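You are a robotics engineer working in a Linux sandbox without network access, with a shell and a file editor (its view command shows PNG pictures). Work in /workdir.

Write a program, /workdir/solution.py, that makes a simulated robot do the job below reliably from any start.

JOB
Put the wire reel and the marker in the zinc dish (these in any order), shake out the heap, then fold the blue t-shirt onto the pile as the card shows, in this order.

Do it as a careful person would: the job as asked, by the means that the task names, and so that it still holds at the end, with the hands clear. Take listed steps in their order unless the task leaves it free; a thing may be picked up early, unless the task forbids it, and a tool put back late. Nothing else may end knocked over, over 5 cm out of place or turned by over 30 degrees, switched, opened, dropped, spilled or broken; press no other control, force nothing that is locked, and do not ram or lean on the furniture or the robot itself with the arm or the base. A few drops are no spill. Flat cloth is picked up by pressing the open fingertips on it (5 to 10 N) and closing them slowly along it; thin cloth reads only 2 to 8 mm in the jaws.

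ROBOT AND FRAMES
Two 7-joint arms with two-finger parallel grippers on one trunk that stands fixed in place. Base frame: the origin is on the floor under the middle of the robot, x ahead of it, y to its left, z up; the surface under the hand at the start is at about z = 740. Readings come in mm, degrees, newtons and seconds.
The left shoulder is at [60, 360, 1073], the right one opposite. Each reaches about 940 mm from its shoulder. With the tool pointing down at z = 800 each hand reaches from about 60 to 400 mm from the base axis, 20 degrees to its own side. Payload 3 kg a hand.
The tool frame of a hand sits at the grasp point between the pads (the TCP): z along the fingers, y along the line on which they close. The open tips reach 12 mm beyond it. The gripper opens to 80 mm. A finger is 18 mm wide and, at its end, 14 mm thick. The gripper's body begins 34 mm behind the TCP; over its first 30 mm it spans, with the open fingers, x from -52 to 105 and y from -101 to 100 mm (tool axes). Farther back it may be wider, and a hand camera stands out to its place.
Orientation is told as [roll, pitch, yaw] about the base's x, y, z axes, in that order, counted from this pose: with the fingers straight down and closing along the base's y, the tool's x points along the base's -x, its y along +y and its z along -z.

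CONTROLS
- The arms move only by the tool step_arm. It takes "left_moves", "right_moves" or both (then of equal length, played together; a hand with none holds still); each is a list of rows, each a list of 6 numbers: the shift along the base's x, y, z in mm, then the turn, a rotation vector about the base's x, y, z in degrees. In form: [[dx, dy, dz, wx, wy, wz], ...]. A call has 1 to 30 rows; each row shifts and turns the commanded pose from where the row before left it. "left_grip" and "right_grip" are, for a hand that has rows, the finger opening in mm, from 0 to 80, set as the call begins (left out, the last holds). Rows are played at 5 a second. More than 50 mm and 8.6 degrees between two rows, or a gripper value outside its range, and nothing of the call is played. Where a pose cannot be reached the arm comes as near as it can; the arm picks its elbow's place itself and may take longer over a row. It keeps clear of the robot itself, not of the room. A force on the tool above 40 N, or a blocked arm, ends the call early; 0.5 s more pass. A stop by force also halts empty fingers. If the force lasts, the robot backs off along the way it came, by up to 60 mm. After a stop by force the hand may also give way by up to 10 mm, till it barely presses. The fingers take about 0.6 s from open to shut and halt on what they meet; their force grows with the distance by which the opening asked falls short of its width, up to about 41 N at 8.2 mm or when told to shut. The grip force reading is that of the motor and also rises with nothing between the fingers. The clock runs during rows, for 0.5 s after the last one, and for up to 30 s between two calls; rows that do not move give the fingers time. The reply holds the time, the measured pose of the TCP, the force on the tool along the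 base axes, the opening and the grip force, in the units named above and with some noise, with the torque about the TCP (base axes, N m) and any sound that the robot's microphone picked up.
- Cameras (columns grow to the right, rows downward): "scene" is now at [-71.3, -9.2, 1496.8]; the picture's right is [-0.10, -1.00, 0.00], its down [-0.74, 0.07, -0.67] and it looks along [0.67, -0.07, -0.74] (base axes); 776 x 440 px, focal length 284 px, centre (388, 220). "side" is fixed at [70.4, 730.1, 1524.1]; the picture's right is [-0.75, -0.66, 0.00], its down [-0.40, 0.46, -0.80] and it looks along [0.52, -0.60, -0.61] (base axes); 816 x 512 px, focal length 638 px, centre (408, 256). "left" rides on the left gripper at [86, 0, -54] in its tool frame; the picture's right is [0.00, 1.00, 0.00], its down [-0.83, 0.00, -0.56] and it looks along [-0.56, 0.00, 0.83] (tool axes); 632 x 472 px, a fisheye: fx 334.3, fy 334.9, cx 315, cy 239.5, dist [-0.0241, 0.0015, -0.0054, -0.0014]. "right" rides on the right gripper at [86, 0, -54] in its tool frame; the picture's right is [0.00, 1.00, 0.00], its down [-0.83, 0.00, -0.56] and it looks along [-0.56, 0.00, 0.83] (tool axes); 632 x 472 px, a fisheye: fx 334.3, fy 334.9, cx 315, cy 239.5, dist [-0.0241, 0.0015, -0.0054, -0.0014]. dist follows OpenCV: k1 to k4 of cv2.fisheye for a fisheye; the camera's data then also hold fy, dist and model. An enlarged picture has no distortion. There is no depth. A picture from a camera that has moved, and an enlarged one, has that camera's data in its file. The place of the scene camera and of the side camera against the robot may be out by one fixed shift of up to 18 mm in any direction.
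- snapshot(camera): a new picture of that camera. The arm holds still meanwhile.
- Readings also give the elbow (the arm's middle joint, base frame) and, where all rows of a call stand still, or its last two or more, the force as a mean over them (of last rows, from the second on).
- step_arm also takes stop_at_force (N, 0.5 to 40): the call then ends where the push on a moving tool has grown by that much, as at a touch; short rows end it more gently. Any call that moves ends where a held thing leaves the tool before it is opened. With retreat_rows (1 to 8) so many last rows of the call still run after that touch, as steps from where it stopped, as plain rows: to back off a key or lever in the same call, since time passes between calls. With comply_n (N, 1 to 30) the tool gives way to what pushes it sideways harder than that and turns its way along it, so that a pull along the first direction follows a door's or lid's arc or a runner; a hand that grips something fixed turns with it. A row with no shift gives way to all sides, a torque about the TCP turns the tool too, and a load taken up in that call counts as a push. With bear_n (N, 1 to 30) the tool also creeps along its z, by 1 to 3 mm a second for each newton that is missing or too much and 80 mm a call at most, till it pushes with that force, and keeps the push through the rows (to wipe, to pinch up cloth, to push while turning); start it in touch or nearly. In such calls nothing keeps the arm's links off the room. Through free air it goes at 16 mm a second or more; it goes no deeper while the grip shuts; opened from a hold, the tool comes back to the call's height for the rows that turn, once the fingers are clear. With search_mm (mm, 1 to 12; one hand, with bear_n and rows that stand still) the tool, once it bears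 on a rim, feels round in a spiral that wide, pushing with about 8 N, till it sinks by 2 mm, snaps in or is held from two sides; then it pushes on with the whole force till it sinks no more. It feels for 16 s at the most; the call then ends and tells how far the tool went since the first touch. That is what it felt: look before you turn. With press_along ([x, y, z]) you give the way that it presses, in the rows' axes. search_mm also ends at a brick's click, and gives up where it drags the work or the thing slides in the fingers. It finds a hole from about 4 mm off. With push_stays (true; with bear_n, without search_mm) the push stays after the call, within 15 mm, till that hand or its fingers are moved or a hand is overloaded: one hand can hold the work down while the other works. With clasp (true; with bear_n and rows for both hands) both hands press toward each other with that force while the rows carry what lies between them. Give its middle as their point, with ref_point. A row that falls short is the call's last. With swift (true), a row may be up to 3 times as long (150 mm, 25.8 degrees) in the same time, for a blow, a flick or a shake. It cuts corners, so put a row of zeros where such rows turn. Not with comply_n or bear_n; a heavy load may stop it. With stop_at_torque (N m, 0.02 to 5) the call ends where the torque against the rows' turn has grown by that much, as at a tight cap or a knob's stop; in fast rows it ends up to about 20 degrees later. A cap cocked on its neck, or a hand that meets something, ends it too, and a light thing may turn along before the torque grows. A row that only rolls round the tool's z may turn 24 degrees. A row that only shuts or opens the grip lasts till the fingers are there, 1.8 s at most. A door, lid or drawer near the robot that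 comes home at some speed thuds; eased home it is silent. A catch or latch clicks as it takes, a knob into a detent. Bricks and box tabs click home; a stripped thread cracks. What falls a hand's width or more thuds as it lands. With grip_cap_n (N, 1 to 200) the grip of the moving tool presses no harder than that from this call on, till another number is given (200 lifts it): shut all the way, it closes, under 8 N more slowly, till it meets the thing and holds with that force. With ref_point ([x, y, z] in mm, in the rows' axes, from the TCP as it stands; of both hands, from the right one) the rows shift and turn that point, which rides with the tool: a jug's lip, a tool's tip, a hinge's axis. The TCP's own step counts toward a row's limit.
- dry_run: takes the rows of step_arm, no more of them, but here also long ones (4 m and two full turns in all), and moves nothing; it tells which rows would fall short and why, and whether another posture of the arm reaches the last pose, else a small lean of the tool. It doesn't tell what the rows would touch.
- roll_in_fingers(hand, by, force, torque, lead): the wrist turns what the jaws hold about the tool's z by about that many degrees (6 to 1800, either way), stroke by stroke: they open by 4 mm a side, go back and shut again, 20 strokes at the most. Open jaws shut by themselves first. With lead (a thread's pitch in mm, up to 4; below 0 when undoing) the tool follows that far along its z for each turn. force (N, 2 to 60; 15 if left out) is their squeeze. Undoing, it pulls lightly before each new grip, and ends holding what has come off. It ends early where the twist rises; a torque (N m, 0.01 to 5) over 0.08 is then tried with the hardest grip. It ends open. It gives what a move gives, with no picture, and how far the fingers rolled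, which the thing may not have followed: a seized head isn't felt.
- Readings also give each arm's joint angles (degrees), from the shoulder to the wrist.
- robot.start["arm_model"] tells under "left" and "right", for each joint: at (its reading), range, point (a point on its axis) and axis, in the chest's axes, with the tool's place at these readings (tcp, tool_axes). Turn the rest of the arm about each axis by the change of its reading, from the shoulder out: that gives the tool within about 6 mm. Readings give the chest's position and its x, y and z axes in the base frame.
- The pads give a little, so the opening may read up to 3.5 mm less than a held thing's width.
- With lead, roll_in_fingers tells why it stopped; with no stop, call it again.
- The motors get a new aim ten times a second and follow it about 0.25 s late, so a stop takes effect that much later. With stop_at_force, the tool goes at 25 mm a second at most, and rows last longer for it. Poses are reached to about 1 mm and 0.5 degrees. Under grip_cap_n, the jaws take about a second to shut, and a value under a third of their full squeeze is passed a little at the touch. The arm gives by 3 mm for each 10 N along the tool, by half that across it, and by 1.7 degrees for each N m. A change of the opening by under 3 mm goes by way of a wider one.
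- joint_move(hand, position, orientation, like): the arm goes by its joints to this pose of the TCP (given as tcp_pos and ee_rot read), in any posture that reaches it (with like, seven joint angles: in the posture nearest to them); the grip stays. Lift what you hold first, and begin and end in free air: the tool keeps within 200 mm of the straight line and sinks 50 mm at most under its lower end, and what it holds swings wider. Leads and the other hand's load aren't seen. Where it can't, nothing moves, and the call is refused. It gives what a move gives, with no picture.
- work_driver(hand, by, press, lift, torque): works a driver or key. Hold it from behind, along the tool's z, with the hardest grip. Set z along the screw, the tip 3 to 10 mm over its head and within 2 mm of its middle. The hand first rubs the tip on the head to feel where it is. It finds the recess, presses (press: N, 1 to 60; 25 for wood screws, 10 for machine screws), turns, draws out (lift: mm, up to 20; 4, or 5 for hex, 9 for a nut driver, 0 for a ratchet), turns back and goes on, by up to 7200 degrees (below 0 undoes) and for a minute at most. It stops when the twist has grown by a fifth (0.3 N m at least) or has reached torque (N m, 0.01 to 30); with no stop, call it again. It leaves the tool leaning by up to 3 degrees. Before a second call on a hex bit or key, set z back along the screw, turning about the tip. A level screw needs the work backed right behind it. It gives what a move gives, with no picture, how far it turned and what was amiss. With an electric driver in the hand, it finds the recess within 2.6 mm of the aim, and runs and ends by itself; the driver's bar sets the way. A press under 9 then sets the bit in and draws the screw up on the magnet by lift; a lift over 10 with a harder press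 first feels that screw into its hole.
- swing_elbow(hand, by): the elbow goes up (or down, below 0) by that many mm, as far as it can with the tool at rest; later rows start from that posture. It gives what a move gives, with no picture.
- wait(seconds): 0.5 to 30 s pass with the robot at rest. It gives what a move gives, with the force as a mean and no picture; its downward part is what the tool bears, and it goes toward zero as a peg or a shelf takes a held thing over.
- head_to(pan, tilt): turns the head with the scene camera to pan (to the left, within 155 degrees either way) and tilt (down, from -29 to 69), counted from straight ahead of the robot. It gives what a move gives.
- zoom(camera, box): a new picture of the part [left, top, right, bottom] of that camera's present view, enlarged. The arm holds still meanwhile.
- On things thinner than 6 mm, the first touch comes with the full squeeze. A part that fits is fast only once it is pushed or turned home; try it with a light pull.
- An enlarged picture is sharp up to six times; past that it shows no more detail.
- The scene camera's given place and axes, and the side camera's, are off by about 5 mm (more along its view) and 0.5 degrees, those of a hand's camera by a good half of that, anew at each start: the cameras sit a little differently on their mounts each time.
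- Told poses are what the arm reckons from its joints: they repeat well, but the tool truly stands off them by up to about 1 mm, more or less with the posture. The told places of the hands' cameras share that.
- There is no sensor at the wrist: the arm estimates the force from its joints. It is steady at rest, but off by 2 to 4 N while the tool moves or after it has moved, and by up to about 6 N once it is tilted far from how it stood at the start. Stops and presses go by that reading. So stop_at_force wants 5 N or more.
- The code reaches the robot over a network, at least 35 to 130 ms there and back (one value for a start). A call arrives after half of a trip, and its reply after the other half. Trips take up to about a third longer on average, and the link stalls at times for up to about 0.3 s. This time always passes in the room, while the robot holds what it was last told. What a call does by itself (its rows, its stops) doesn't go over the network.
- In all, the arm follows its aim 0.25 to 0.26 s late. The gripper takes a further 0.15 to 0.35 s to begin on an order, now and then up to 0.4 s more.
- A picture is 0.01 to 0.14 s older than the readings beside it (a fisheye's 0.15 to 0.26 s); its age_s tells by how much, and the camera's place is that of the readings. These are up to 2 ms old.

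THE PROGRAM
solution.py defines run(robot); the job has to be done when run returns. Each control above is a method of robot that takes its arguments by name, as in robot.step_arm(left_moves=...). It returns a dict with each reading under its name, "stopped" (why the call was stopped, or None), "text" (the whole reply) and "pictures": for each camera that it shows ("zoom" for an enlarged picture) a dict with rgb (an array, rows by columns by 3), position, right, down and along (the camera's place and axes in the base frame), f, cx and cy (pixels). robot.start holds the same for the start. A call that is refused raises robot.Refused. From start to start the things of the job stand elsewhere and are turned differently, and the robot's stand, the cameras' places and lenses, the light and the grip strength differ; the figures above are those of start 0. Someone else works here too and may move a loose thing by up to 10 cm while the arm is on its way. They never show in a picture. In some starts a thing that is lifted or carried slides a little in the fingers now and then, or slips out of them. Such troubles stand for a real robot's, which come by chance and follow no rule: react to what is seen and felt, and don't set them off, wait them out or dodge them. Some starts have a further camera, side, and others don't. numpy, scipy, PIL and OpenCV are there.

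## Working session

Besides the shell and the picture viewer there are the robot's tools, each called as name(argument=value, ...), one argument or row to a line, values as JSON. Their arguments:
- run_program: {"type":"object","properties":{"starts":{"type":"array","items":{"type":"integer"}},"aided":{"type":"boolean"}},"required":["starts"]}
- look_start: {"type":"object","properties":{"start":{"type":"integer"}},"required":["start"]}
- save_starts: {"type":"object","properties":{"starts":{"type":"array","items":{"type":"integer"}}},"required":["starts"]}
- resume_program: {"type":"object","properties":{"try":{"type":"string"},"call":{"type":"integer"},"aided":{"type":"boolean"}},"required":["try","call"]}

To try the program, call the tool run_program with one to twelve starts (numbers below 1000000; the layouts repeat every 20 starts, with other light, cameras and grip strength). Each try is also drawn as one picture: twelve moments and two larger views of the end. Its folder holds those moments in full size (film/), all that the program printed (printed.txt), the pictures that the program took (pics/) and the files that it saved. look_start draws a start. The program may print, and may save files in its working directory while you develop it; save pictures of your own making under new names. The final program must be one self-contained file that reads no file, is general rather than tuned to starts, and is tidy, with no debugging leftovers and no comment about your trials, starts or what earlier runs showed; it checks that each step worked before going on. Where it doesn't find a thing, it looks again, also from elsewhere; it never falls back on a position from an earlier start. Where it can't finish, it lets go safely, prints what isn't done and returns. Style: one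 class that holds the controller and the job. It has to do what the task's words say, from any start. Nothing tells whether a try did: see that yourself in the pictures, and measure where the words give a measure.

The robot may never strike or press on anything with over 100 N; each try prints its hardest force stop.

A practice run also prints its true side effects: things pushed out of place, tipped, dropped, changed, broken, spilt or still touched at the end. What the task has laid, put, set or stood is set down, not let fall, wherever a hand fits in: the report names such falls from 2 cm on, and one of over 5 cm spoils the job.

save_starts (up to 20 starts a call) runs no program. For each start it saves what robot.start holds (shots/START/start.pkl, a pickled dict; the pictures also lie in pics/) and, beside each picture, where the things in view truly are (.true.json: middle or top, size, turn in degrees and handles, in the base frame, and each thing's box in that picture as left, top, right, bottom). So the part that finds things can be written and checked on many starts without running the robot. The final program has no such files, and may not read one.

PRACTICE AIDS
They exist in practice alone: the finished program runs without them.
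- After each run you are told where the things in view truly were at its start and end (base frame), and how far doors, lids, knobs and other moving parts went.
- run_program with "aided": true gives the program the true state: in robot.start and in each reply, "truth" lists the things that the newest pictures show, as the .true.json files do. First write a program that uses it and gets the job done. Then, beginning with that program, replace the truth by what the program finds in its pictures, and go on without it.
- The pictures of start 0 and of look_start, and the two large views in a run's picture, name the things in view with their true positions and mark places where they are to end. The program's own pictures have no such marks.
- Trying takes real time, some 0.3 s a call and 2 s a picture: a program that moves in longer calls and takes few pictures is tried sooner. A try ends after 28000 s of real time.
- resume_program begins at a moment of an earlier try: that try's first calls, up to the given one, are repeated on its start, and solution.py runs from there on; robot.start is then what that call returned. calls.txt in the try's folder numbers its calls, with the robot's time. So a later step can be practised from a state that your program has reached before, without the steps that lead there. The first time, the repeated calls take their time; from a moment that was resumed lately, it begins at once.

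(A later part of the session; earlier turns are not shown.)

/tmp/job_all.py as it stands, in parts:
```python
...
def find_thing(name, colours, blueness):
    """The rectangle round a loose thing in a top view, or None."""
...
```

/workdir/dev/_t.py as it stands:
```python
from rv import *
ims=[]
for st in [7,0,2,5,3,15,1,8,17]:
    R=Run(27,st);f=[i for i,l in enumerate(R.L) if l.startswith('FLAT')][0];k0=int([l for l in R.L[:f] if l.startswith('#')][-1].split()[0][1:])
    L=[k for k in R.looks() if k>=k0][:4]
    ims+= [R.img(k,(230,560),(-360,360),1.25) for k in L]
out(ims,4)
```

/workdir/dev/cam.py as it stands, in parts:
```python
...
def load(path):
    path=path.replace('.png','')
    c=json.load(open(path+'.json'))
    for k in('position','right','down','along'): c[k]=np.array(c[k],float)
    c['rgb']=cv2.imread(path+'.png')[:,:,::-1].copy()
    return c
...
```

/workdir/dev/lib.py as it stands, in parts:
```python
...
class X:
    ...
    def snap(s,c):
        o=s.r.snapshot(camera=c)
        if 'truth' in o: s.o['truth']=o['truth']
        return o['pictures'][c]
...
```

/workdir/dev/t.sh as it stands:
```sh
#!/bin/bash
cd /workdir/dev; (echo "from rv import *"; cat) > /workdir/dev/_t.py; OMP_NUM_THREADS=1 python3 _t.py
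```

View /workdir/dev/out/a.png

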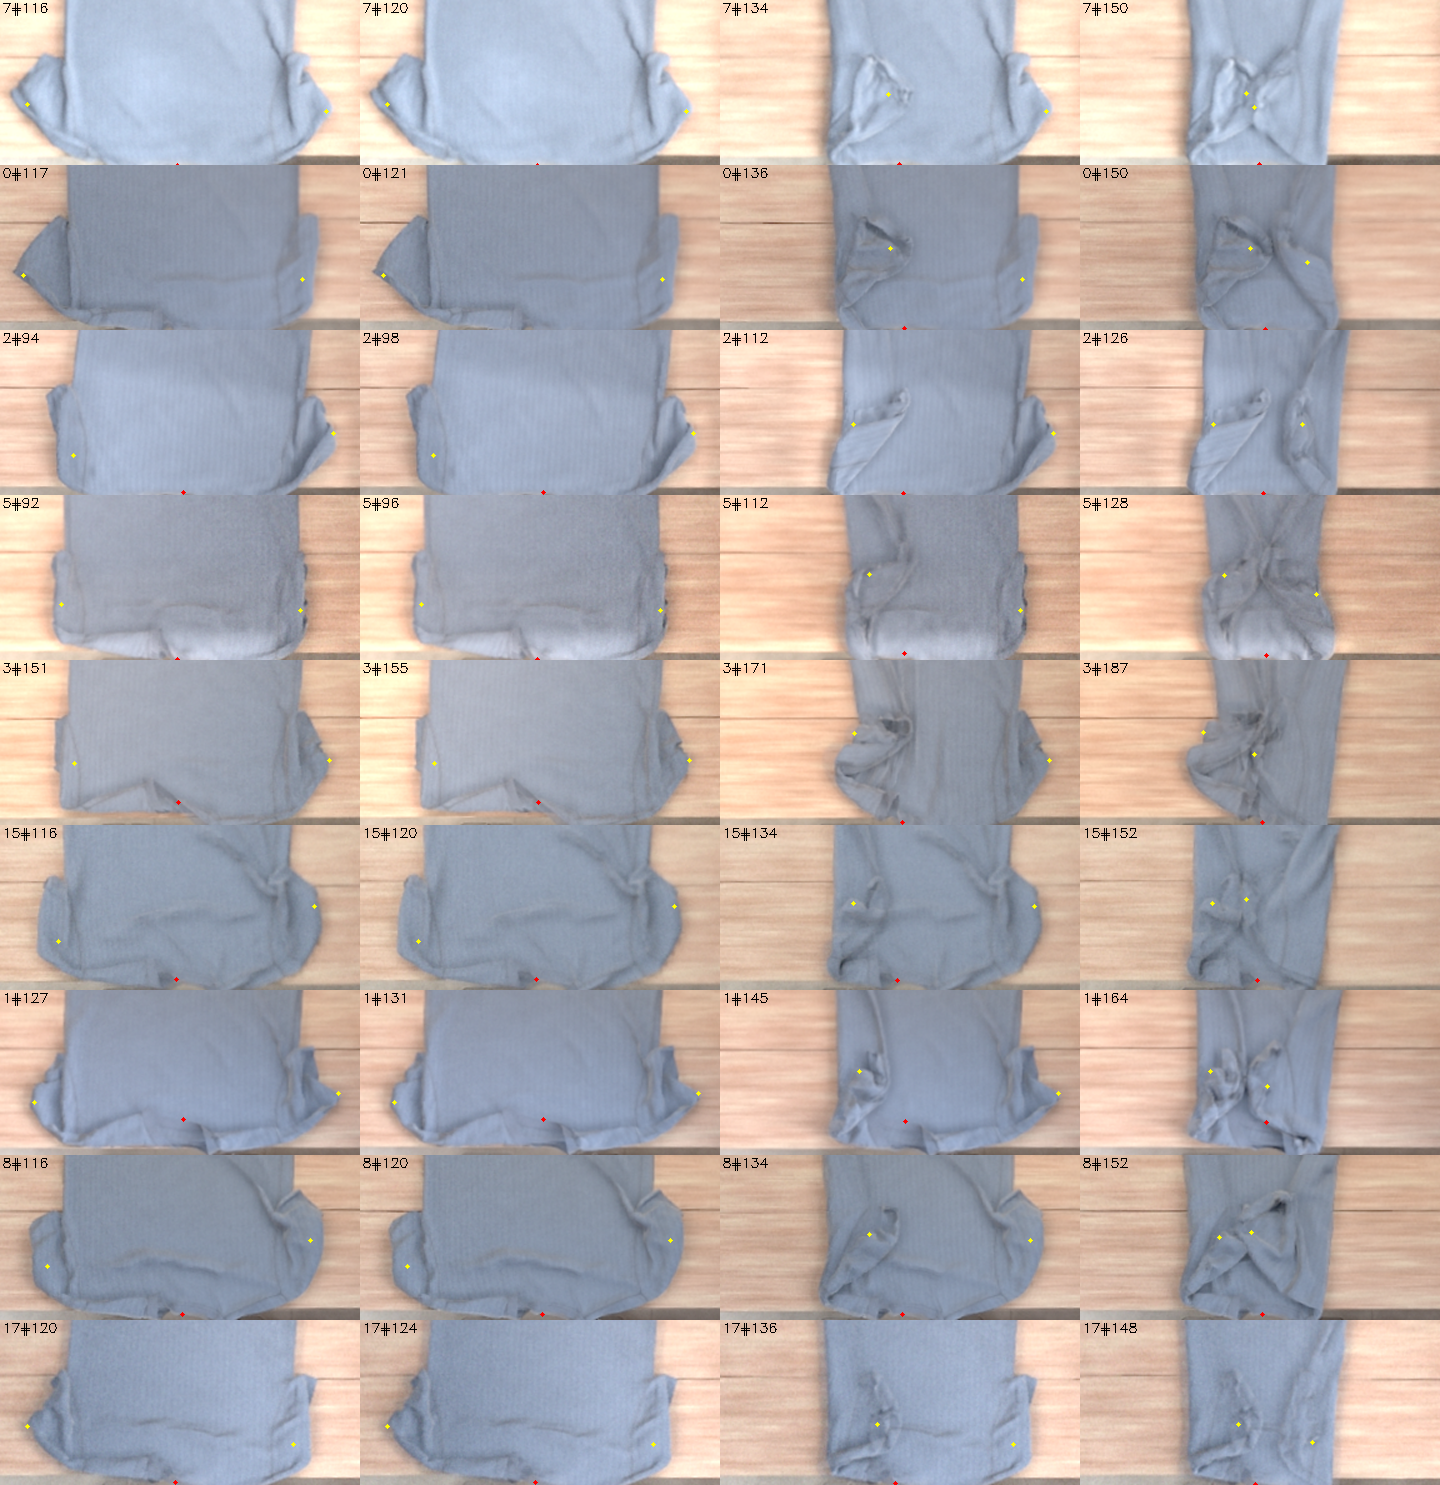

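```bash
cd /workdir/dev; for s in 7 5 17 0 8 2 3 15 1; do echo "== $s"; sed -n '/^FLAT/,/   strip/p' ../runs/027_start$s/log.txt | grep -v '^#\|shirt [0-9]\|!\|FLAT\|corner' | awk '/sleeve left/{side="edges 1"} /sleeve right/{side="edges -1"} /edges/{ if(side!=""&&index($0,side)) print; next} {print}' | cut -c1-170; done
```

```text
== 7
   scale [228, -226] [252, -218]
   sleeve left 321.19 181.09
      edges 1 [171, 172, 167, 167, 167, 171, 0, 0, 0, 0, 0, 0]
   excess 11.89 16.65 [10, 181]
      edges 1 [163, 163, 159, 157, 159, 158, 160, 0, 0, 0, 0, 0]
   excess 3.59 5.02 [-6, 181]
   sleeve right -287.19 174.3
      edges -1 [147, 149, 149, 152, 154, 156, 0, 0, 0, 0, 0, 0]
   excess 25.35 35.49 [-44, 174]
      edges -1 [129, 131, 133, 135, 136, 137, 0, 0, 0, 0, 0, 0]
   excess 7.96 11.15 [-9, 174]
      edges -1 [125, 125, 126, 128, 131, 132, 0, 0, 0, 0, 0, 0]
   excess 2.17 3.03 [2, 174]
   strip [142, 140, 136, 134, 132, 136, 136, 144, 146, 140, 132, 134, 128, 128, 120] [-132, -132, -136, -142, -142, -148, -148, -148, -148, -150, -146, -146, -140, -136, 
== 5
   scale [232, -230] [216, -250]
   sleeve left 237.61 238.62
      edges 1 [170, 182, 187, 186, 180, 0, 0, 0, 0, 0, 0, 0]
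   excess 58.31 50 [92, 238]
      edges 1 [133, 139, 143, 144, 142, 131, 0, 0, 0, 0, 0, 0]
   excess 19.02 26.62 [42, 238]
      edges 1 [117, 119, 118, 116, 115, 103, 0, 0, 0, 0, 0, 0]
   excess -1.82 -2.55 [16, 238]
   sleeve right -226.23 226.14
      edges -1 [222, 223, 222, 213, 0, 0, 0, 275, 0, 0, 0, 0]
   excess 63.26 50 [-104, 225]
      edges -1 [187, 184, 180, 172, 0, 0, 0, 0, 0, 0, 0, 0]
   excess 20.19 28.27 [-54, 225]
      edges -1 [162, 158, 152, 146, 0, 0, 0, 0, 0, 0, 0, 0]
   excess -5.61 -7.85 [-26, 226]
   strip [108, 116, 116, 122, 106, 108, 110, 112, 112, 112, 112, 112, 114, 112, 112] [-132, -134, -122, -110, -108, -112, -118, -122, -126, -134, -136, -138, -138, -142, 
== 17
   scale [222, -222] [220, -238]
   sleeve left 284.74 172.06
      edges 1 [142, 139, 0, 0, 0, 0, 0, 0, 0, 0, 0, 0]
   excess nan 0.0 [46, 172]
   sleeve right -244.84 171.1
      edges -1 [162, 0, 0, 0, 0, 0, 0, 0, 0, 0, 0, 0]
   excess nan 0.0 [-88, 171]
   strip [136, 142, 140, 144, 146, 150, 154, 152, 148, 148, 146, 140, 132, 130, 124] [-142, -144, -144, -146, -150, -154, -154, -154, -150, -148, -142, -132, -130, -122, 
== 0
   scale [228, -228] [242, -219]
   sleeve left 292.74 210.04
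      edges 1 [181, 186, 188, 188, 177, 0, 0, 0, 0, 0, 0, 0]
   excess 32.82 45.94 [37, 210]
      edges 1 [148, 150, 149, 146, 146, 146, 0, 0, 0, 0, 0, 0]
   excess -1.04 -1.46 [-9, 209]
   sleeve right -248.35 227.09
      edges -1 [169, 168, 168, 166, 161, 148, 148, 0, 0, 0, 0, 0]
   excess 26.09 36.52 [-83, 227]
      edges -1 [147, 143, 140, 134, 128, 128, 0, 0, 0, 0, 0, 0]
   excess 4.3 6.03 [-46, 227]
   strip [124, 132, 132, 132, 130, 134, 134, 140, 142, 140, 138, 128, 118, 112, 102] [-150, -144, -136, -134, -136, -138, -140, -140, -140, -140, -140, -138, -134, -130, 
== 8
   scale [224, -224] [230, -231]
   sleeve left 283.14 206.46
      edges 1 [174, 172, 164, 155, 150, 152, 0, 0, 0, 0, 0, 0]
   excess 13.23 18.52 [48, 207]
      edges 1 [162, 158, 150, 143, 140, 138, 0, 0, 0, 0, 0, 0]
   excess 2.54 3.55 [30, 207]
   sleeve right -272.88 215.77
      edges -1 [184, 188, 192, 194, 192, 192, 0, 0, 0, 0, 0, 0]
   excess 48.6 50 [-58, 215]
      edges -1 [153, 157, 160, 162, 164, 166, 166, 166, 0, 0, 0, 0]
   excess 18.86 26.41 [-7, 215]
      edges -1 [143, 146, 148, 150, 152, 154, 154, 154, 156, 0, 0, 0]
   excess 8.76 12.26 [18, 215]
      edges -1 [136, 139, 142, 144, 144, 146, 147, 148, 150, 150, 152, 0]
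   excess 3.51 4.91 [31, 215]
   strip [156, 154, 144, 138, 140, 140, 144, 146, 144, 140, 136, 132, 124, 124, 116] [-126, -132, -136, -140, -146, -148, -150, -154, -148, -144, -140, -136, -132, -128, 
== 2
   scale [228, -228] [243, -227]
   sleeve left 263.63 238.29
      edges 1 [191, 193, 191, 189, 184, 172, 171, 0, 0, 0, 0, 0]
   excess 27.44 38.42 [66, 238]
      edges 1 [167, 167, 165, 163, 158, 145, 143, 0, 0, 0, 0, 0]
   excess -1.86 -2.6 [28, 238]
   sleeve right -259.33 213.12
      edges -1 [144, 144, 143, 143, 144, 145, 0, 0, 0, 0, 0, 0]
   excess 12.5 17.5 [-70, 213]
      edges -1 [135, 135, 135, 135, 134, 135, 0, 0, 0, 0, 0, 0]
   excess 4.74 6.64 [-53, 213]
   strip [154, 148, 138, 130, 130, 136, 138, 138, 140, 140, 134, 130, 120, 114, 100] [-72, -138, -136, -138, -138, -138, -140, -140, -142, -142, -136, -134, -132, -128, -
== 3
   scale [228, -228] [218, -250]
   sleeve left 240.24 219.97
      edges 1 [175, 192, 197, 191, 172, 0, 0, 0, 0, 0, 0, 0]
   excess 51.52 50 [90, 220]
      edges 1 [134, 146, 155, 159, 154, 123, 0, 0, 0, 0, 0, 0]
   excess 18.39 25.75 [41, 221]
      edges 1 [111, 126, 131, 137, 135, 0, 0, 0, 0, 0, 0, 0]
   excess 3.19 4.47 [15, 221]
   sleeve right -277.46 171.95
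      edges -1 [182, 183, 186, 0, 0, 0, 0, 0, 0, 0, 0, 0]
   excess 28.72 40.21 [-54, 172]
      edges -1 [161, 163, 164, 166, 0, 0, 0, 0, 0, 0, 0, 0]
   excess 8.45 11.83 [-13, 172]
      edges -1 [155, 156, 158, 160, 0, 0, 0, 0, 0, 0, 0, 0]
   excess 2.41 3.37 [-2, 172]
   strip [90, 136, 150, 116, 100, 94, 98, 104, 108, 110, 112, 110, 114, 116, 114] [-136, -138, -142, -144, -148, -148, -150, -148, -150, -146, -142, -136, -124, -112, -10
== 15
   scale [226, -222] [234, -218]
   sleeve left 244.87 214.35
      edges 1 [171, 179, 180, 169, 169, 0, 0, 0, 0, 0, 0, 0]
   excess 27.52 38.53 [86, 214]
      edges 1 [145, 147, 147, 146, 131, 0, 0, 0, 0, 0, 0, 0]
   excess -8.59 -12.03 [48, 214]
   sleeve right -267.04 213.99
      edges -1 [161, 162, 165, 167, 169, 171, 0, 0, 0, 0, 0, 0]
   excess 33.04 46.26 [-64, 214]
      edges -1 [138, 139, 143, 145, 147, 147, 150, 0, 0, 0, 0, 0]
   excess 10.82 15.15 [-17, 213]
      edges -1 [131, 135, 136, 137, 139, 141, 141, 0, 0, 0, 0, 0]
   excess 6.06 8.48 [-2, 214]
      edges -1 [126, 129, 131, 133, 135, 136, 137, 0, 0, 0, 0, 0]
   excess 1.3 1.82 [6, 214]
   strip [122, 120, 118, 118, 118, 122, 124, 128, 130, 130, 130, 138, 140, 138, 138] [-130, -136, -138, -142, -148, -150, -152, -156, -156, -154, -144, -144, -138, -140, 
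== 1
   scale [230, -228] [244, -221]
   sleeve left 249.63 211.66
      edges 1 [165, 174, 174, 175, 170, 0, 0, 0, 0, 0, 0, 0]
   excess 22.33 31.26 [82, 212]
      edges 1 [137, 156, 153, 142, 138, 134, 0, 0, 0, 0, 0, 0]
   excess -9.39 -13.14 [51, 212]
   sleeve right -271.12 211.22
      edges -1 [146, 154, 156, 157, 160, 162, 163, 163, 0, 0, 0, 0]
   excess 28.8 40.32 [-60, 211]
      edges -1 [130, 134, 137, 138, 139, 140, 143, 143, 145, 145, 147, 150]
   excess 11.26 15.77 [-19, 210]
      edges -1 [125, 130, 133, 133, 136, 136, 135, 135, 138, 139, 141, 139]
   excess 7.32 10.25 [-4, 211]
      edges -1 [121, 124, 127, 127, 126, 128, 130, 131, 131, 131, 133, 0]
   excess 0.43 0.6 [7, 211]
   strip [0, 146, 138, 128, 128, 124, 124, 122, 120, 118, 116, 110, 106, 100, 82] [0, -124, -128, -134, -138, -142, -146, -146, -146, -142, -132, -118, -128, -118, -118]
```

```bash
cd /workdir/dev; python3 - <<'E'
import re,collections
# real seconds and robot seconds by phase
tot=collections.defaultdict(lambda:[0,0,0])
for s in (7,5,17,0,8,2,3,15,1):
    t0=r0=0;flat=False
    for l in open(f'../runs/027_start{s}/log.txt'):
        if l.startswith('FLAT'): flat=True
        if l.startswith('DONE'): break
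        m=re.match(r'#(\d+) t([\d.]+)\|(\d+) (\S*) (\S+)',l)
        if m:
            t=float(m[2]) or t0;r=int(m[3]);k=('F ' if flat else 'U ')+m[4]+(' snap' if m[5]=='snapshot' else '')
            tot[k][0]+=1;tot[k][1]+=t-t0;tot[k][2]+=r-r0;t0,r0=t,r
for k,v in sorted(tot.items(),key=lambda kv:-kv[1][2])[:36]: print('%-40s n %.1f robot %.1f real %.0f'%(k,v[0]/9,v[1]/9,v[2]/9))
E
```

```text
U carry<sweep                            n 11.3 robot 29.3 real 761
F press<pinch                            n 26.9 robot 44.1 real 324
F pinch<turn_over                        n 5.4 robot 14.9 real 278
F carry<turn_over                        n 5.0 robot 13.4 real 274
U carry<hang_up                          n 3.9 robot 9.9 real 265
U repose<take_lowest                     n 5.8 robot 16.2 real 257
U carry<shake                            n 5.8 robot 11.4 real 246
F pinch<draw_in                          n 3.2 robot 13.7 real 244
F carry<sweep                            n 2.0 robot 7.4 real 228
U slip_off<lay                           n 5.6 robot 10.4 real 208
U take_lowest<open_in_air                n 2.9 robot 11.5 real 200
F shove<push_pile                        n 2.1 robot 7.1 real 175
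F slip_off<draw_in                       n 6.4 robot 10.7 real 172
F carry<draw                             n 6.6 robot 8.6 real 155
U grab_heap<shake_out                    n 3.0 robot 8.2 real 132
U pinch<grab_sleeve                      n 0.9 robot 5.0 real 107
U pinch<lay_by_shoulders                 n 1.1 robot 4.6 real 101
F slip_off<fold_sleeve                   n 4.0 robot 5.5 real 99
F scoop<onto_pile                        n 1.4 robot 3.2 real 97
F slip_off<onto_pile                     n 2.0 robot 4.9 real 97
F slip_off<fold_edge                     n 4.0 robot 6.1 real 96
F slip_off<fold_hem                      n 2.0 robot 4.4 real 95
F rest<overlook                          n 11.2 robot 26.9 real 83
U carry<take_lowest                      n 2.9 robot 4.7 real 82
U press<pinch                            n 5.9 robot 10.1 real 80
F press<scoop                            n 3.2 robot 5.1 real 68
U rest<overlook                          n 7.2 robot 18.2 real 41
F overlook<look snap                     n 20.4 robot 0.0 real 40
U hang_up<open_in_air                    n 1.0 robot 1.7 real 32
F carry<fold_sleeve                      n 2.0 robot 1.8 real 31
U take_lowest<open_in_air snap           n 8.7 robot 0.0 real 30
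F shove<pull_pile                        n 3.7 robot 9.0 real 24
U carried<put_in_dish                    n 6.1 robot 13.8 real 23
F push_pile                              n 3.0 robot 5.0 real 20
U pick<clear_table                       n 8.9 robot 16.6 real 19
U overlook<search snap                   n 8.4 robot 0.0 real 18
```

```bash
cd /workdir; ls shots | head -30; python3 - <<'E'
import json,glob
for st in (0,7):
  for f in sorted(glob.glob(f'shots/{st}/pics/*.true.json')):
    d=json.load(open(f));d=d if isinstance(d,list) else d.get('things',d)
    for t in d:
        if 'shirt' in str(t.get('name')) or 'pile' in str(t.get('name')): print(f,t)
E
for s in 7 1; do grep -A1 'scoop<onto\|press<scoop' runs/027_start$s/log.txt | cut -c1-260; done; for s in 18 10; do grep 'take_lowest<open_in_air 1 ' runs/027_start$s/log.txt | cut -c1-90; done
```

```text
0
1
10
11
12
13
14
15
16
17
18
19
2
3
4
5
6
7
8
9
shots/0/pics/000_left.true.json {'name': 'blue t-shirt', 'centre': [496.0, -153.0, 784.0], 'corners': [[420.0, -90.0, 802.0], [425.0, -243.0, 743.0], [640.0, -219.0, 747.0], [567.0, -45.0, 750.0]], 'top_z': 884.0, 'own_corners': [[503.0, -247.0, 743.0], [477.0, -143.0, 742.0], [621.0, -234.0, 752.0], [436.0, -222.0, 741.0]], 'lies_open': 0.12, 'neck': [527.0, -44.0, 744.0], 'box': [-48, 53, 115, 241]}
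shots/0/pics/000_right.true.json {'name': 'blue t-shirt', 'centre': [496.0, -153.0, 784.0], 'corners': [[420.0, -90.0, 802.0], [425.0, -243.0, 743.0], [640.0, -219.0, 747.0], [567.0, -45.0, 750.0]], 'top_z': 884.0, 'own_corners': [[503.0, -247.0, 743.0], [477.0, -143.0, 742.0], [621.0, -234.0, 752.0], [436.0, -222.0, 741.0]], 'lies_open': 0.12, 'neck': [527.0, -44.0, 744.0], 'box': [277, -24, 497, 175]}
shots/0/pics/000_scene.true.json {'name': 'blue t-shirt', 'centre': [496.0, -153.0, 784.0], 'corners': [[420.0, -90.0, 802.0], [425.0, -243.0, 743.0], [640.0, -219.0, 747.0], [567.0, -45.0, 750.0]], 'top_z': 884.0, 'own_corners': [[503.0, -247.0, 743.0], [477.0, -143.0, 742.0], [621.0, -234.0, 752.0], [436.0, -222.0, 741.0]], 'lies_open': 0.12, 'neck': [527.0, -44.0, 744.0], 'box': [377, 206, 445, 267]}
shots/0/pics/000_side.true.json {'name': 'blue t-shirt', 'centre': [496.0, -153.0, 784.0], 'corners': [[420.0, -90.0, 802.0], [425.0, -243.0, 743.0], [640.0, -219.0, 747.0], [567.0, -45.0, 750.0]], 'top_z': 884.0, 'own_corners': [[503.0, -247.0, 743.0], [477.0, -143.0, 742.0], [621.0, -234.0, 752.0], [436.0, -222.0, 741.0]], 'lies_open': 0.12, 'neck': [527.0, -44.0, 744.0], 'box': [474, 215, 606, 309]}
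shots/7/pics/000_left.true.json {'name': 'blue t-shirt', 'centre': [496.0, -53.0, 784.0], 'corners': [[420.0, 10.0, 802.0], [425.0, -143.0, 743.0], [640.0, -119.0, 747.0], [567.0, 55.0, 750.0]], 'top_z': 884.0, 'own_corners': [[503.0, -147.0, 743.0], [477.0, -43.0, 742.0], [621.0, -134.0, 752.0], [436.0, -122.0, 741.0]], 'lies_open': 0.12, 'neck': [527.0, 56.0, 744.0], 'box': [-45, -30, 138, 190]}
shots/7/pics/000_right.true.json {'name': 'blue t-shirt', 'centre': [496.0, -53.0, 784.0], 'corners': [[420.0, 10.0, 802.0], [425.0, -143.0, 743.0], [640.0, -119.0, 747.0], [567.0, 55.0, 750.0]], 'top_z': 884.0, 'own_corners': [[503.0, -147.0, 743.0], [477.0, -43.0, 742.0], [621.0, -134.0, 752.0], [436.0, -122.0, 741.0]], 'lies_open': 0.12, 'neck': [527.0, 56.0, 744.0], 'box': [300, 17, 499, 201]}
shots/7/pics/000_scene.true.json {'name': 'blue t-shirt', 'centre': [496.0, -53.0, 784.0], 'corners': [[420.0, 10.0, 802.0], [425.0, -143.0, 743.0], [640.0, -119.0, 747.0], [567.0, 55.0, 750.0]], 'top_z': 884.0, 'own_corners': [[503.0, -147.0, 743.0], [477.0, -43.0, 742.0], [621.0, -134.0, 752.0], [436.0, -122.0, 741.0]], 'lies_open': 0.12, 'neck': [527.0, 56.0, 744.0], 'box': [370, 222, 448, 295]}
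shots/7/pics/000_side.true.json {'name': 'blue t-shirt', 'centre': [496.0, -53.0, 784.0], 'corners': [[420.0, 10.0, 802.0], [425.0, -143.0, 743.0], [640.0, -119.0, 747.0], [567.0, 55.0, 750.0]], 'top_z': 884.0, 'own_corners': [[503.0, -147.0, 743.0], [477.0, -43.0, 742.0], [621.0, -134.0, 752.0], [436.0, -122.0, 741.0]], 'lies_open': 0.12, 'neck': [527.0, 56.0, 744.0], 'box': [244, 295, 354, 389]}
#245 t363.8|4640 press<scoop 5  l:524,85,892 F1,0,1 w54.0 r[0,0,-91] q[40,14,-10,130,3,36,-62] r:521,-108,892 F1,0,-1 w54.0 r[0,0,89] q[37,13,-8,132,3,36,-62]
#246 t365.5|4669 press<scoop 2  l:524,86,764 F0,0,0 w54.0 r[-6,0,-91] q[32,32,-2,123,8,30,-68] r:521,-109,765 F-1,2,2 w54.0 r[7,0,89] q[32,31,-4,126,10,29,-69]
#247 t366.7|4692 press<scoop 3  l:524,85,758 F1,1,6 w54.0 r[-7,0,-91] q[32,33,-1,123,8,30,-68] r:521,-109,761 F-2,1,2 w54.0 r[7,0,89] q[32,32,-3,126,10,29,-69]
#248 t367.9|4717 press<scoop 3  l:524,85,758 F0,2,9 w54.0 r[-7,0,-91] q[32,34,-1,123,8,30,-68] r:521,-109,758 F-3,2,5 w54.2 r[7,0,89] q[32,32,-3,126,10,29,-69]
#249 t369.1|4744 scoop<onto_pile 1  l:515,85,758 F2,1,6 w36.6 r[-9,0,-91] q[31,33,0,123,9,32,-68] r:512,-109,758 F-1,1,5 w36.2 r[9,0,89] q[31,32,-2,126,11,31,-70]
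#250 t370.5|4774 scoop<onto_pile 1  l:508,86,759 F0,0,7 w19.6 r[-15,0,-91] q[29,34,1,120,10,39,-70] r:505,-109,758 F1,1,8 w18.4 r[14,0,89] q[29,32,-1,124,12,37,-71]
     ! the left forearm leant on something, up to 5 N
#251 t372.4|4820 scoop<onto_pile 1  l:508,86,761 F-1,1,9 w9.8 r[-15,0,-91] q[29,34,1,120,10,39,-70] r:504,-109,759 F-1,-1,9 w9.2 r[15,0,89] q[29,32,-1,123,12,38,-71]
     ! the left forearm leant on something, up to 11 N
#242 t375.3|4869 press<scoop 5  l:503,61,894 F0,0,1 w54.1 r[0,0,-92] q[31,14,3,130,-1,37,-58] r:494,-123,895 F-1,0,2 w54.1 r[0,0,88] q[43,8,-14,138,4,34,-63]
#243 t376.7|4887 press<scoop 3  l:506,63,762 F-1,-1,5 w54.1 r[-6,0,-92] q[28,32,5,124,1,29,-61] r:497,-124,762 F-1,0,1 w54.1 r[6,0,88] q[38,29,-9,132,17,26,-73]
#244 t377.9|4919 press<scoop 3  l:506,63,761 F0,-1,7 w54.1 r[-6,0,-92] q[28,33,5,124,1,29,-61] r:497,-124,758 F-1,0,4 w54.1 r[6,0,88] q[38,30,-8,131,17,26,-74]
#245 t379.1|4954 scoop<onto_pile 1  l:497,64,761 F0,-1,4 w34.2 r[-9,0,-92] q[27,32,6,124,3,32,-62] r:488,-124,758 F1,-1,2 w35.8 r[9,0,88] q[37,29,-8,131,18,29,-74]
#246 t380.4|4992 scoop<onto_pile 1  l:490,64,761 F0,0,6 w17.0 r[-14,0,-92] q[25,33,8,122,5,38,-64] r:481,-124,758 F1,0,6 w18.2 r[14,0,88] q[35,30,-6,129,19,35,-75]
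     ! the right forearm leant on something, up to 5 N
#247 t382.3|5066 scoop<onto_pile 1  l:489,64,762 F-2,0,11 w7.4 r[-14,0,-92] q[24,33,8,122,5,38,-64] r:480,-124,759 F-2,2,11 w8.6 r[14,0,88] q[35,30,-6,129,18,35,-75]
     ! the left forearm leant on something, up to 13 N
#51 t69.9|513 take_lowest<open_in_air 1  l:627,-42,1311 F3,1,-1 w3.4 r[0,-72,-80] q[4,5,24
#62 t87.7|871 take_lowest<open_in_air 1  r:607,-37,1082 F-2,4,-4 w6.9 r[0,-72,80] q[5,8,15
#73 t109.0|1424 take_lowest<open_in_air 1  l:672,-34,1064 F4,1,-1 w3.6 r[-1,-72,-79] q[9,2
#88 t131.4|2080 take_lowest<open_in_air 1  r:652,-40,1047 F-1,2,-4 w6.8 r[0,-72,80] q[5,18
#103 t151.8|2639 take_lowest<open_in_air 1  l:657,-47,1051 F2,1,0 w3.4 r[-1,-72,-79] q[9,2
#118 t176.8|3293 take_lowest<open_in_air 1  r:639,2,1018 F-1,3,-5 w6.4 r[0,-72,80] q[8,21,
#141 t212.1|3906 take_lowest<open_in_air 1  r:590,-21,915 F1,3,-3 w3.0 r[0,-72,80] q[12,25
#168 t256.3|4581 take_lowest<open_in_air 1  r:564,39,882 F-1,3,-5 w2.6 r[0,-72,80] q[17,30
#51 t80.2|580 take_lowest<open_in_air 1  l:630,-21,1307 F0,-1,-2 w3.7 r[0,-72,-80] q[4,4,2
#62 t103.3|1121 take_lowest<open_in_air 1  r:634,-8,1072 F0,-2,-2 w6.3 r[1,-72,79] q[5,15,
#73 t123.5|1628 take_lowest<open_in_air 1  l:665,-35,1074 F-2,-1,-2 w4.4 r[0,-72,-80] q[9,
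#84 t141.3|2189 take_lowest<open_in_air 1  r:649,-32,1056 F0,-2,-3 w5.5 r[-1,-72,81] q[5,1
#101 t168.2|2943 take_lowest<open_in_air 1  l:665,-35,1051 F-3,0,-3 w3.3 r[0,-72,-80] q[8,
#119 t195.9|3428 take_lowest<open_in_air 1  r:632,-8,990 F0,-1,-3 w4.4 r[0,-72,81] q[9,22,
#143 t237.4|4078 take_lowest<open_in_air 1  l:710,-40,890 F-4,2,-2 w2.2 r[0,-72,-80] q[16,
#168 t280.5|4837 take_lowest<open_in_air 1  r:617,16,885 F0,-2,-2 w3.7 r[0,-72,80] q[11,34
```

```bash
cd /workdir/dev; ./t.sh <<'E'
R=Run(27,4);ims=[]
for k in (11,20,23,31,34,43,45,48):
    for z in (759,):
        c,b=R.top(k,z);f=find_thing('wire reel',c,b);print(k,f)
    cen=f[0] if f else np.array([780,-600]);im=R.img(k,(cen[0]-110,min(1045,cen[0]+110)),(cen[1]-130,cen[1]+110),3,z=759,marks=False,pts=[cen]);ims.append(cv2.resize(im,(288,264)))
for k in (11,23,34,45): ims.append(cv2.resize(cv2.imread(R.snap[k][2]),(288,264)))
out(ims,4)
E
cat ../runs/027_start4/calls.txt | head -5; ls ../runs/027_start4; grep -rh "folded blue" ../runs/*/log.txt ../runs/*/printed.txt 2>/dev/null | head -3 | cut -c1-600
```

```text
11 (array([454.70159912, -33.8392334 ]), array([51.12607193, 50.17909241]), -42.033164978027344)
20 (array([ 783.22900391, -573.70336914]), array([51.02999115, 15.3703661 ]), -51.34921646118164)
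23 (array([ 787.54748535, -573.74700928]), array([44.74778366, 16.79590225]), -54.6703987121582)
31 (array([ 806.76251221, -609.06390381]), array([48.70103455, 13.60607815]), -56.12952423095703)
34 (array([ 812.45953369, -611.75518799]), array([46.73858261, 19.72795105]), -56.427162170410156)
43 (array([1013.09735107, -413.37670898]), array([50.35738373, 15.55585957]), -5.7110443115234375)
45 (array([1013.06811523, -436.80090332]), array([39.10942841, 21.54001236]), 6.931468486785889)
48 (array([1012.62762451, -413.44924927]), array([51.62162018, 15.55366325]), -5.778434753417969)
1 2.0 s step_arm
2 2.1 s snapshot
3 2.3 s snapshot
4 5.2 s step_arm
5 5.3 s snapshot
calls.txt
film
film.png
log.txt
pics
printed.txt
solution.py
[{'name': 'folded blue t-shirt', 'centre': [472.0, -576.0, 769.0], 'size': [286.0, 372.0, 20.0], 'yaw': -89.0, 'tilt': 0, 'foot_top_z': [760.0, 779.0]}, {'name': 'folded blue t-shirt', 'centre': [490.0, -571.0, 749.0], 'size': [286.0, 372.0, 20.0], 'yaw': -91.0, 'tilt': 0, 'foot_top_z': [736.0, 762.0]}]
[{'name': 'folded blue t-shirt', 'centre': [473.0, -576.0, 769.0], 'size': [286.0, 372.0, 20.0], 'yaw': -89.0, 'tilt': 0, 'foot_top_z': [760.0, 779.0]}, {'name': 'folded blue t-shirt', 'centre': [490.0, -571.0, 749.0], 'size': [286.0, 372.0, 20.0], 'yaw': -91.0, 'tilt': 0, 'foot_top_z': [736.0, 762.0]}]
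[{'name': 'folded blue t-shirt', 'centre': [473.0, -608.0, 769.0], 'size': [286.0, 372.0, 20.0], 'yaw': -90.0, 'tilt': 0, 'foot_top_z': [760.0, 779.0]}, {'name': 'folded blue t-shirt', 'centre': [490.0, -605.0, 749.0], 'size': [286.0, 372.0, 20.0], 'yaw': -91.0, 'tilt': 0, 'foot_top_z': [736.0, 762.0]}]
```

View /workdir/dev/out/a.png

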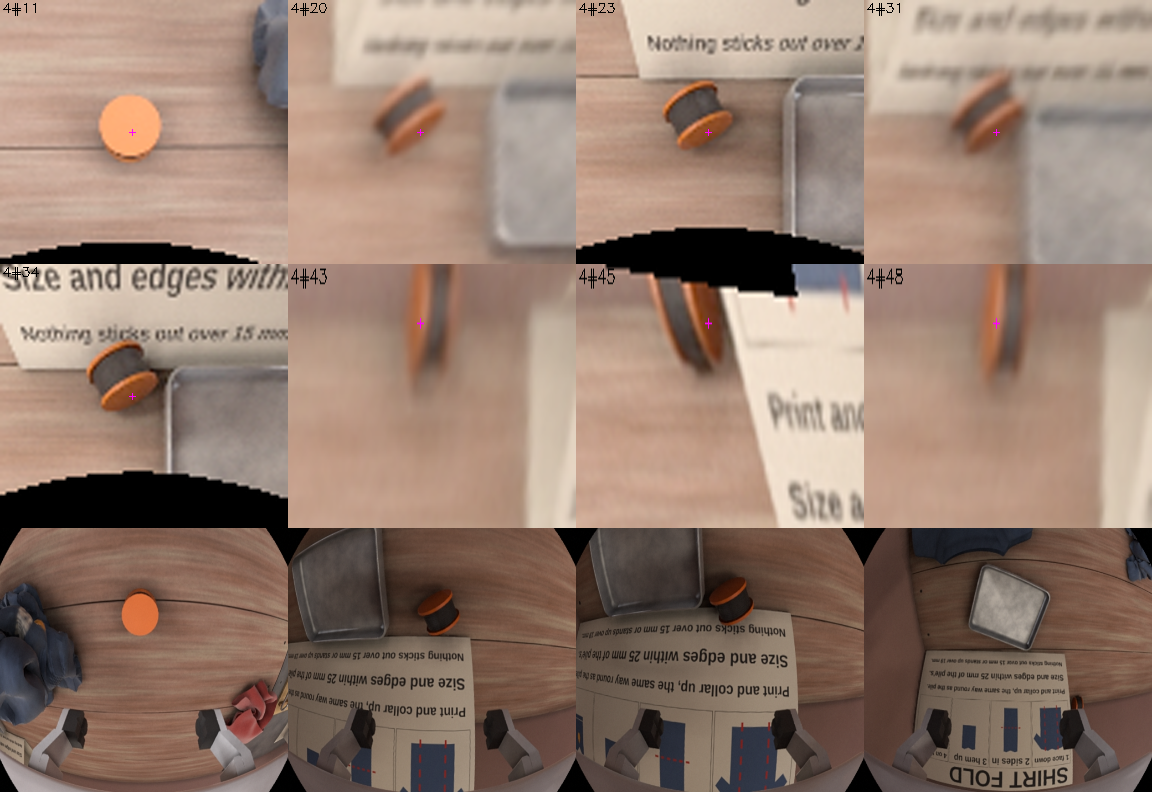

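```bash
cd /workdir/dev; sed -n '/^DONE/,$p' ../runs/027_start5/log.txt | cut -c1-250; grep -B12 FAILED ../runs/027_start3/log.txt | cut -c1-250; grep -A22 'push_pile' ../runs/027_start7/log.txt | grep 'push_pile\|!' | cut -c1-200 | head -20
```

```text
DONE
#221 t340.8|4515 press<pinch 5  r:575,-627,949 F-1,1,-1 w49.6 r[0,0,0] q[-32,15,5,119,-1,47,-27]
#222 t342.0|4524 press<pinch 3  r:576,-631,814 F-2,-1,0 w49.6 r[0,0,0] q[-31,29,3,120,-3,30,-25]
#223 t343.2|4549 press<pinch 3  r:576,-630,805 F0,0,1 w49.6 r[0,0,0] q[-31,30,3,120,-4,29,-25]
#224 t344.4|4579 press<pinch 3  r:577,-630,798 F-1,0,3 w49.6 r[0,0,0] q[-31,32,3,120,-4,28,-25]
#225 t347.4|4669 pinch<off_pile 1  r:578,-631,796 F0,2,6 w4.8 r[0,0,0] q[-31,32,3,119,-3,29,-25]
#226 t349.9|4747 carry<off_pile 6  r:449,-470,1296 F-1,1,-2 w4.4 r[0,0,0] q[-28,-26,9,111,4,94,-20]
#227 t353.5|4812 carry<hang_up 9  l:500,339,1150 F1,0,2 w79.9 r[0,0,-60] q[17,-22,-12,129,-5,72,-53] r:599,0,1640 F0,0,-1 w4.1 r[1,-68,33] q[0,13,46,50,-17,54,6]
#228 t356.0|4851 carry<shake 8  r:598,0,1640 F-1,0,-2 w4.1 r[0,-68,34] q[2,12,43,50,-15,53,5]
#229 t0.0|4854 take_lowest<open_in_air snapshot scene
     shirt 642,92,981 643,8,1055 645,56,1474 647,48,1234 665,51,1600 top 1698 open 0.06
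#230 t358.8|4898 repose<take_lowest joint_move  l:690,275,978 F2,-2,3 w79.9 r[1,-66,-108] q[6,41,-20,85,65,103,-136]
#231 t0.0|4902 take_lowest<open_in_air snapshot left
     shirt 623,82,979 633,0,1054 645,56,1474 639,46,1234 666,50,1600 top 1698 open 0.06
#232 t361.6|4952 repose<take_lowest joint_move  l:501,272,978 F0,0,4 w79.9 r[0,-66,-69] q[-2,-5,-5,151,86,63,-142]
#233 t0.0|4955 take_lowest<open_in_air snapshot left
     shirt 624,81,979 633,0,1054 645,56,1474 640,46,1234 666,50,1600 top 1699 open 0.06
   lowest 972.68 [604, 66, 973] 0.07
#234 t363.9|4996 carry<take_lowest 4  l:607,55,999 F-2,-1,3 w79.9 r[1,-72,-81] q[6,15,11,123,96,56,-137]
#235 t367.8|5072 take_lowest<open_in_air 1  l:606,54,998 F-1,0,2 w3.0 r[0,-72,-81] q[7,15,11,124,96,56,-137]
#236 t369.8|5170 carry<sweep 6  l:526,288,1378 F1,-1,2 w3.0 r[0,-6,-90] q[-1,-9,6,82,8,106,-83] r:523,-283,1454 F1,1,-3 w4.1 r[-6,-4,86] q[-20,-5,25,66,5,112,-78]
     ! stopped in row 6 (left hand): the force on the tool passed its limit at 40 N (the readings are from after the stop); the commanded pose is now the measured one
FAILED the shirt slipped out or the hand met something
     shirt 497,-71,1062 514,-381,1399 528,-188,970 538,338,1430 510,170,1082 top 1447 open 0.17
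   sag 68.05 719.4 732.16
#76 t107.5|942 carry<sweep 1  l:521,367,1430 F0,-2,0 w2.0 r[0,0,-90] q[-6,-3,5,67,0,116,-91] r:520,-367,1430 F0,4,-1 w2.5 r[0,0,90] q[-3,-3,2,67,0,116,-91]
#77 t0.0|944 front_view<tighten snapshot scene
     shirt 493,-70,1068 515,-389,1399 530,-189,973 539,344,1429 517,171,1083 top 1446 open 0.16
   sag 49.95 733.3 740.07
#78 t109.1|986 carry<shake 4  l:523,367,1427 F1,0,-1 w1.7 r[0,0,-90] q[-6,-3,4,68,0,116,-91] r:522,-367,1428 F1,3,-3 w2.5 r[0,0,90] q[-3,-3,2,67,0,116,-91]
#79 t0.0|989 front_view<open_in_air snapshot scene
     shirt 485,-71,1066 515,-389,1397 528,-188,971 538,343,1427 516,174,1079 top 1444 open 0.14
   diagonal 730.42 195768
#80 t110.4|1035 carry<sweep 8  l:638,365,1433 F-1,0,3 w0.0 r[19,0,-90] q[-5,3,5,66,0,92,-91] r:637,-367,1434 F-2,2,1 w2.3 r[-19,0,90] q[-2,3,2,66,0,92,-91]
     ! stopped in row 4 (left hand): the held thing left the tool; the commanded pose is now the measured one
FAILED the shirt slipped out or the hand met something
#267 t401.8|5255 push_pile 7  r:460,-160,786 F0,0,0 w80.0 r[0,30,90] q[1,29,32,131,-51,56,-17]
#268 t403.0|5256 push_pile 3  r:461,-162,756 F0,-1,-1 w80.0 r[0,30,90] q[2,33,29,130,-55,53,-14]
#269 t408.5|5417 shove<push_pile 25  r:460,-407,756 F0,-1,0 w80.0 r[0,30,90] q[-15,24,12,144,-75,36,-23]
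#270 t409.7|5429 push_pile 3  r:460,-377,905 F1,-2,-1 w80.0 r[0,29,90] q[-16,-4,22,152,-42,44,-50]
```

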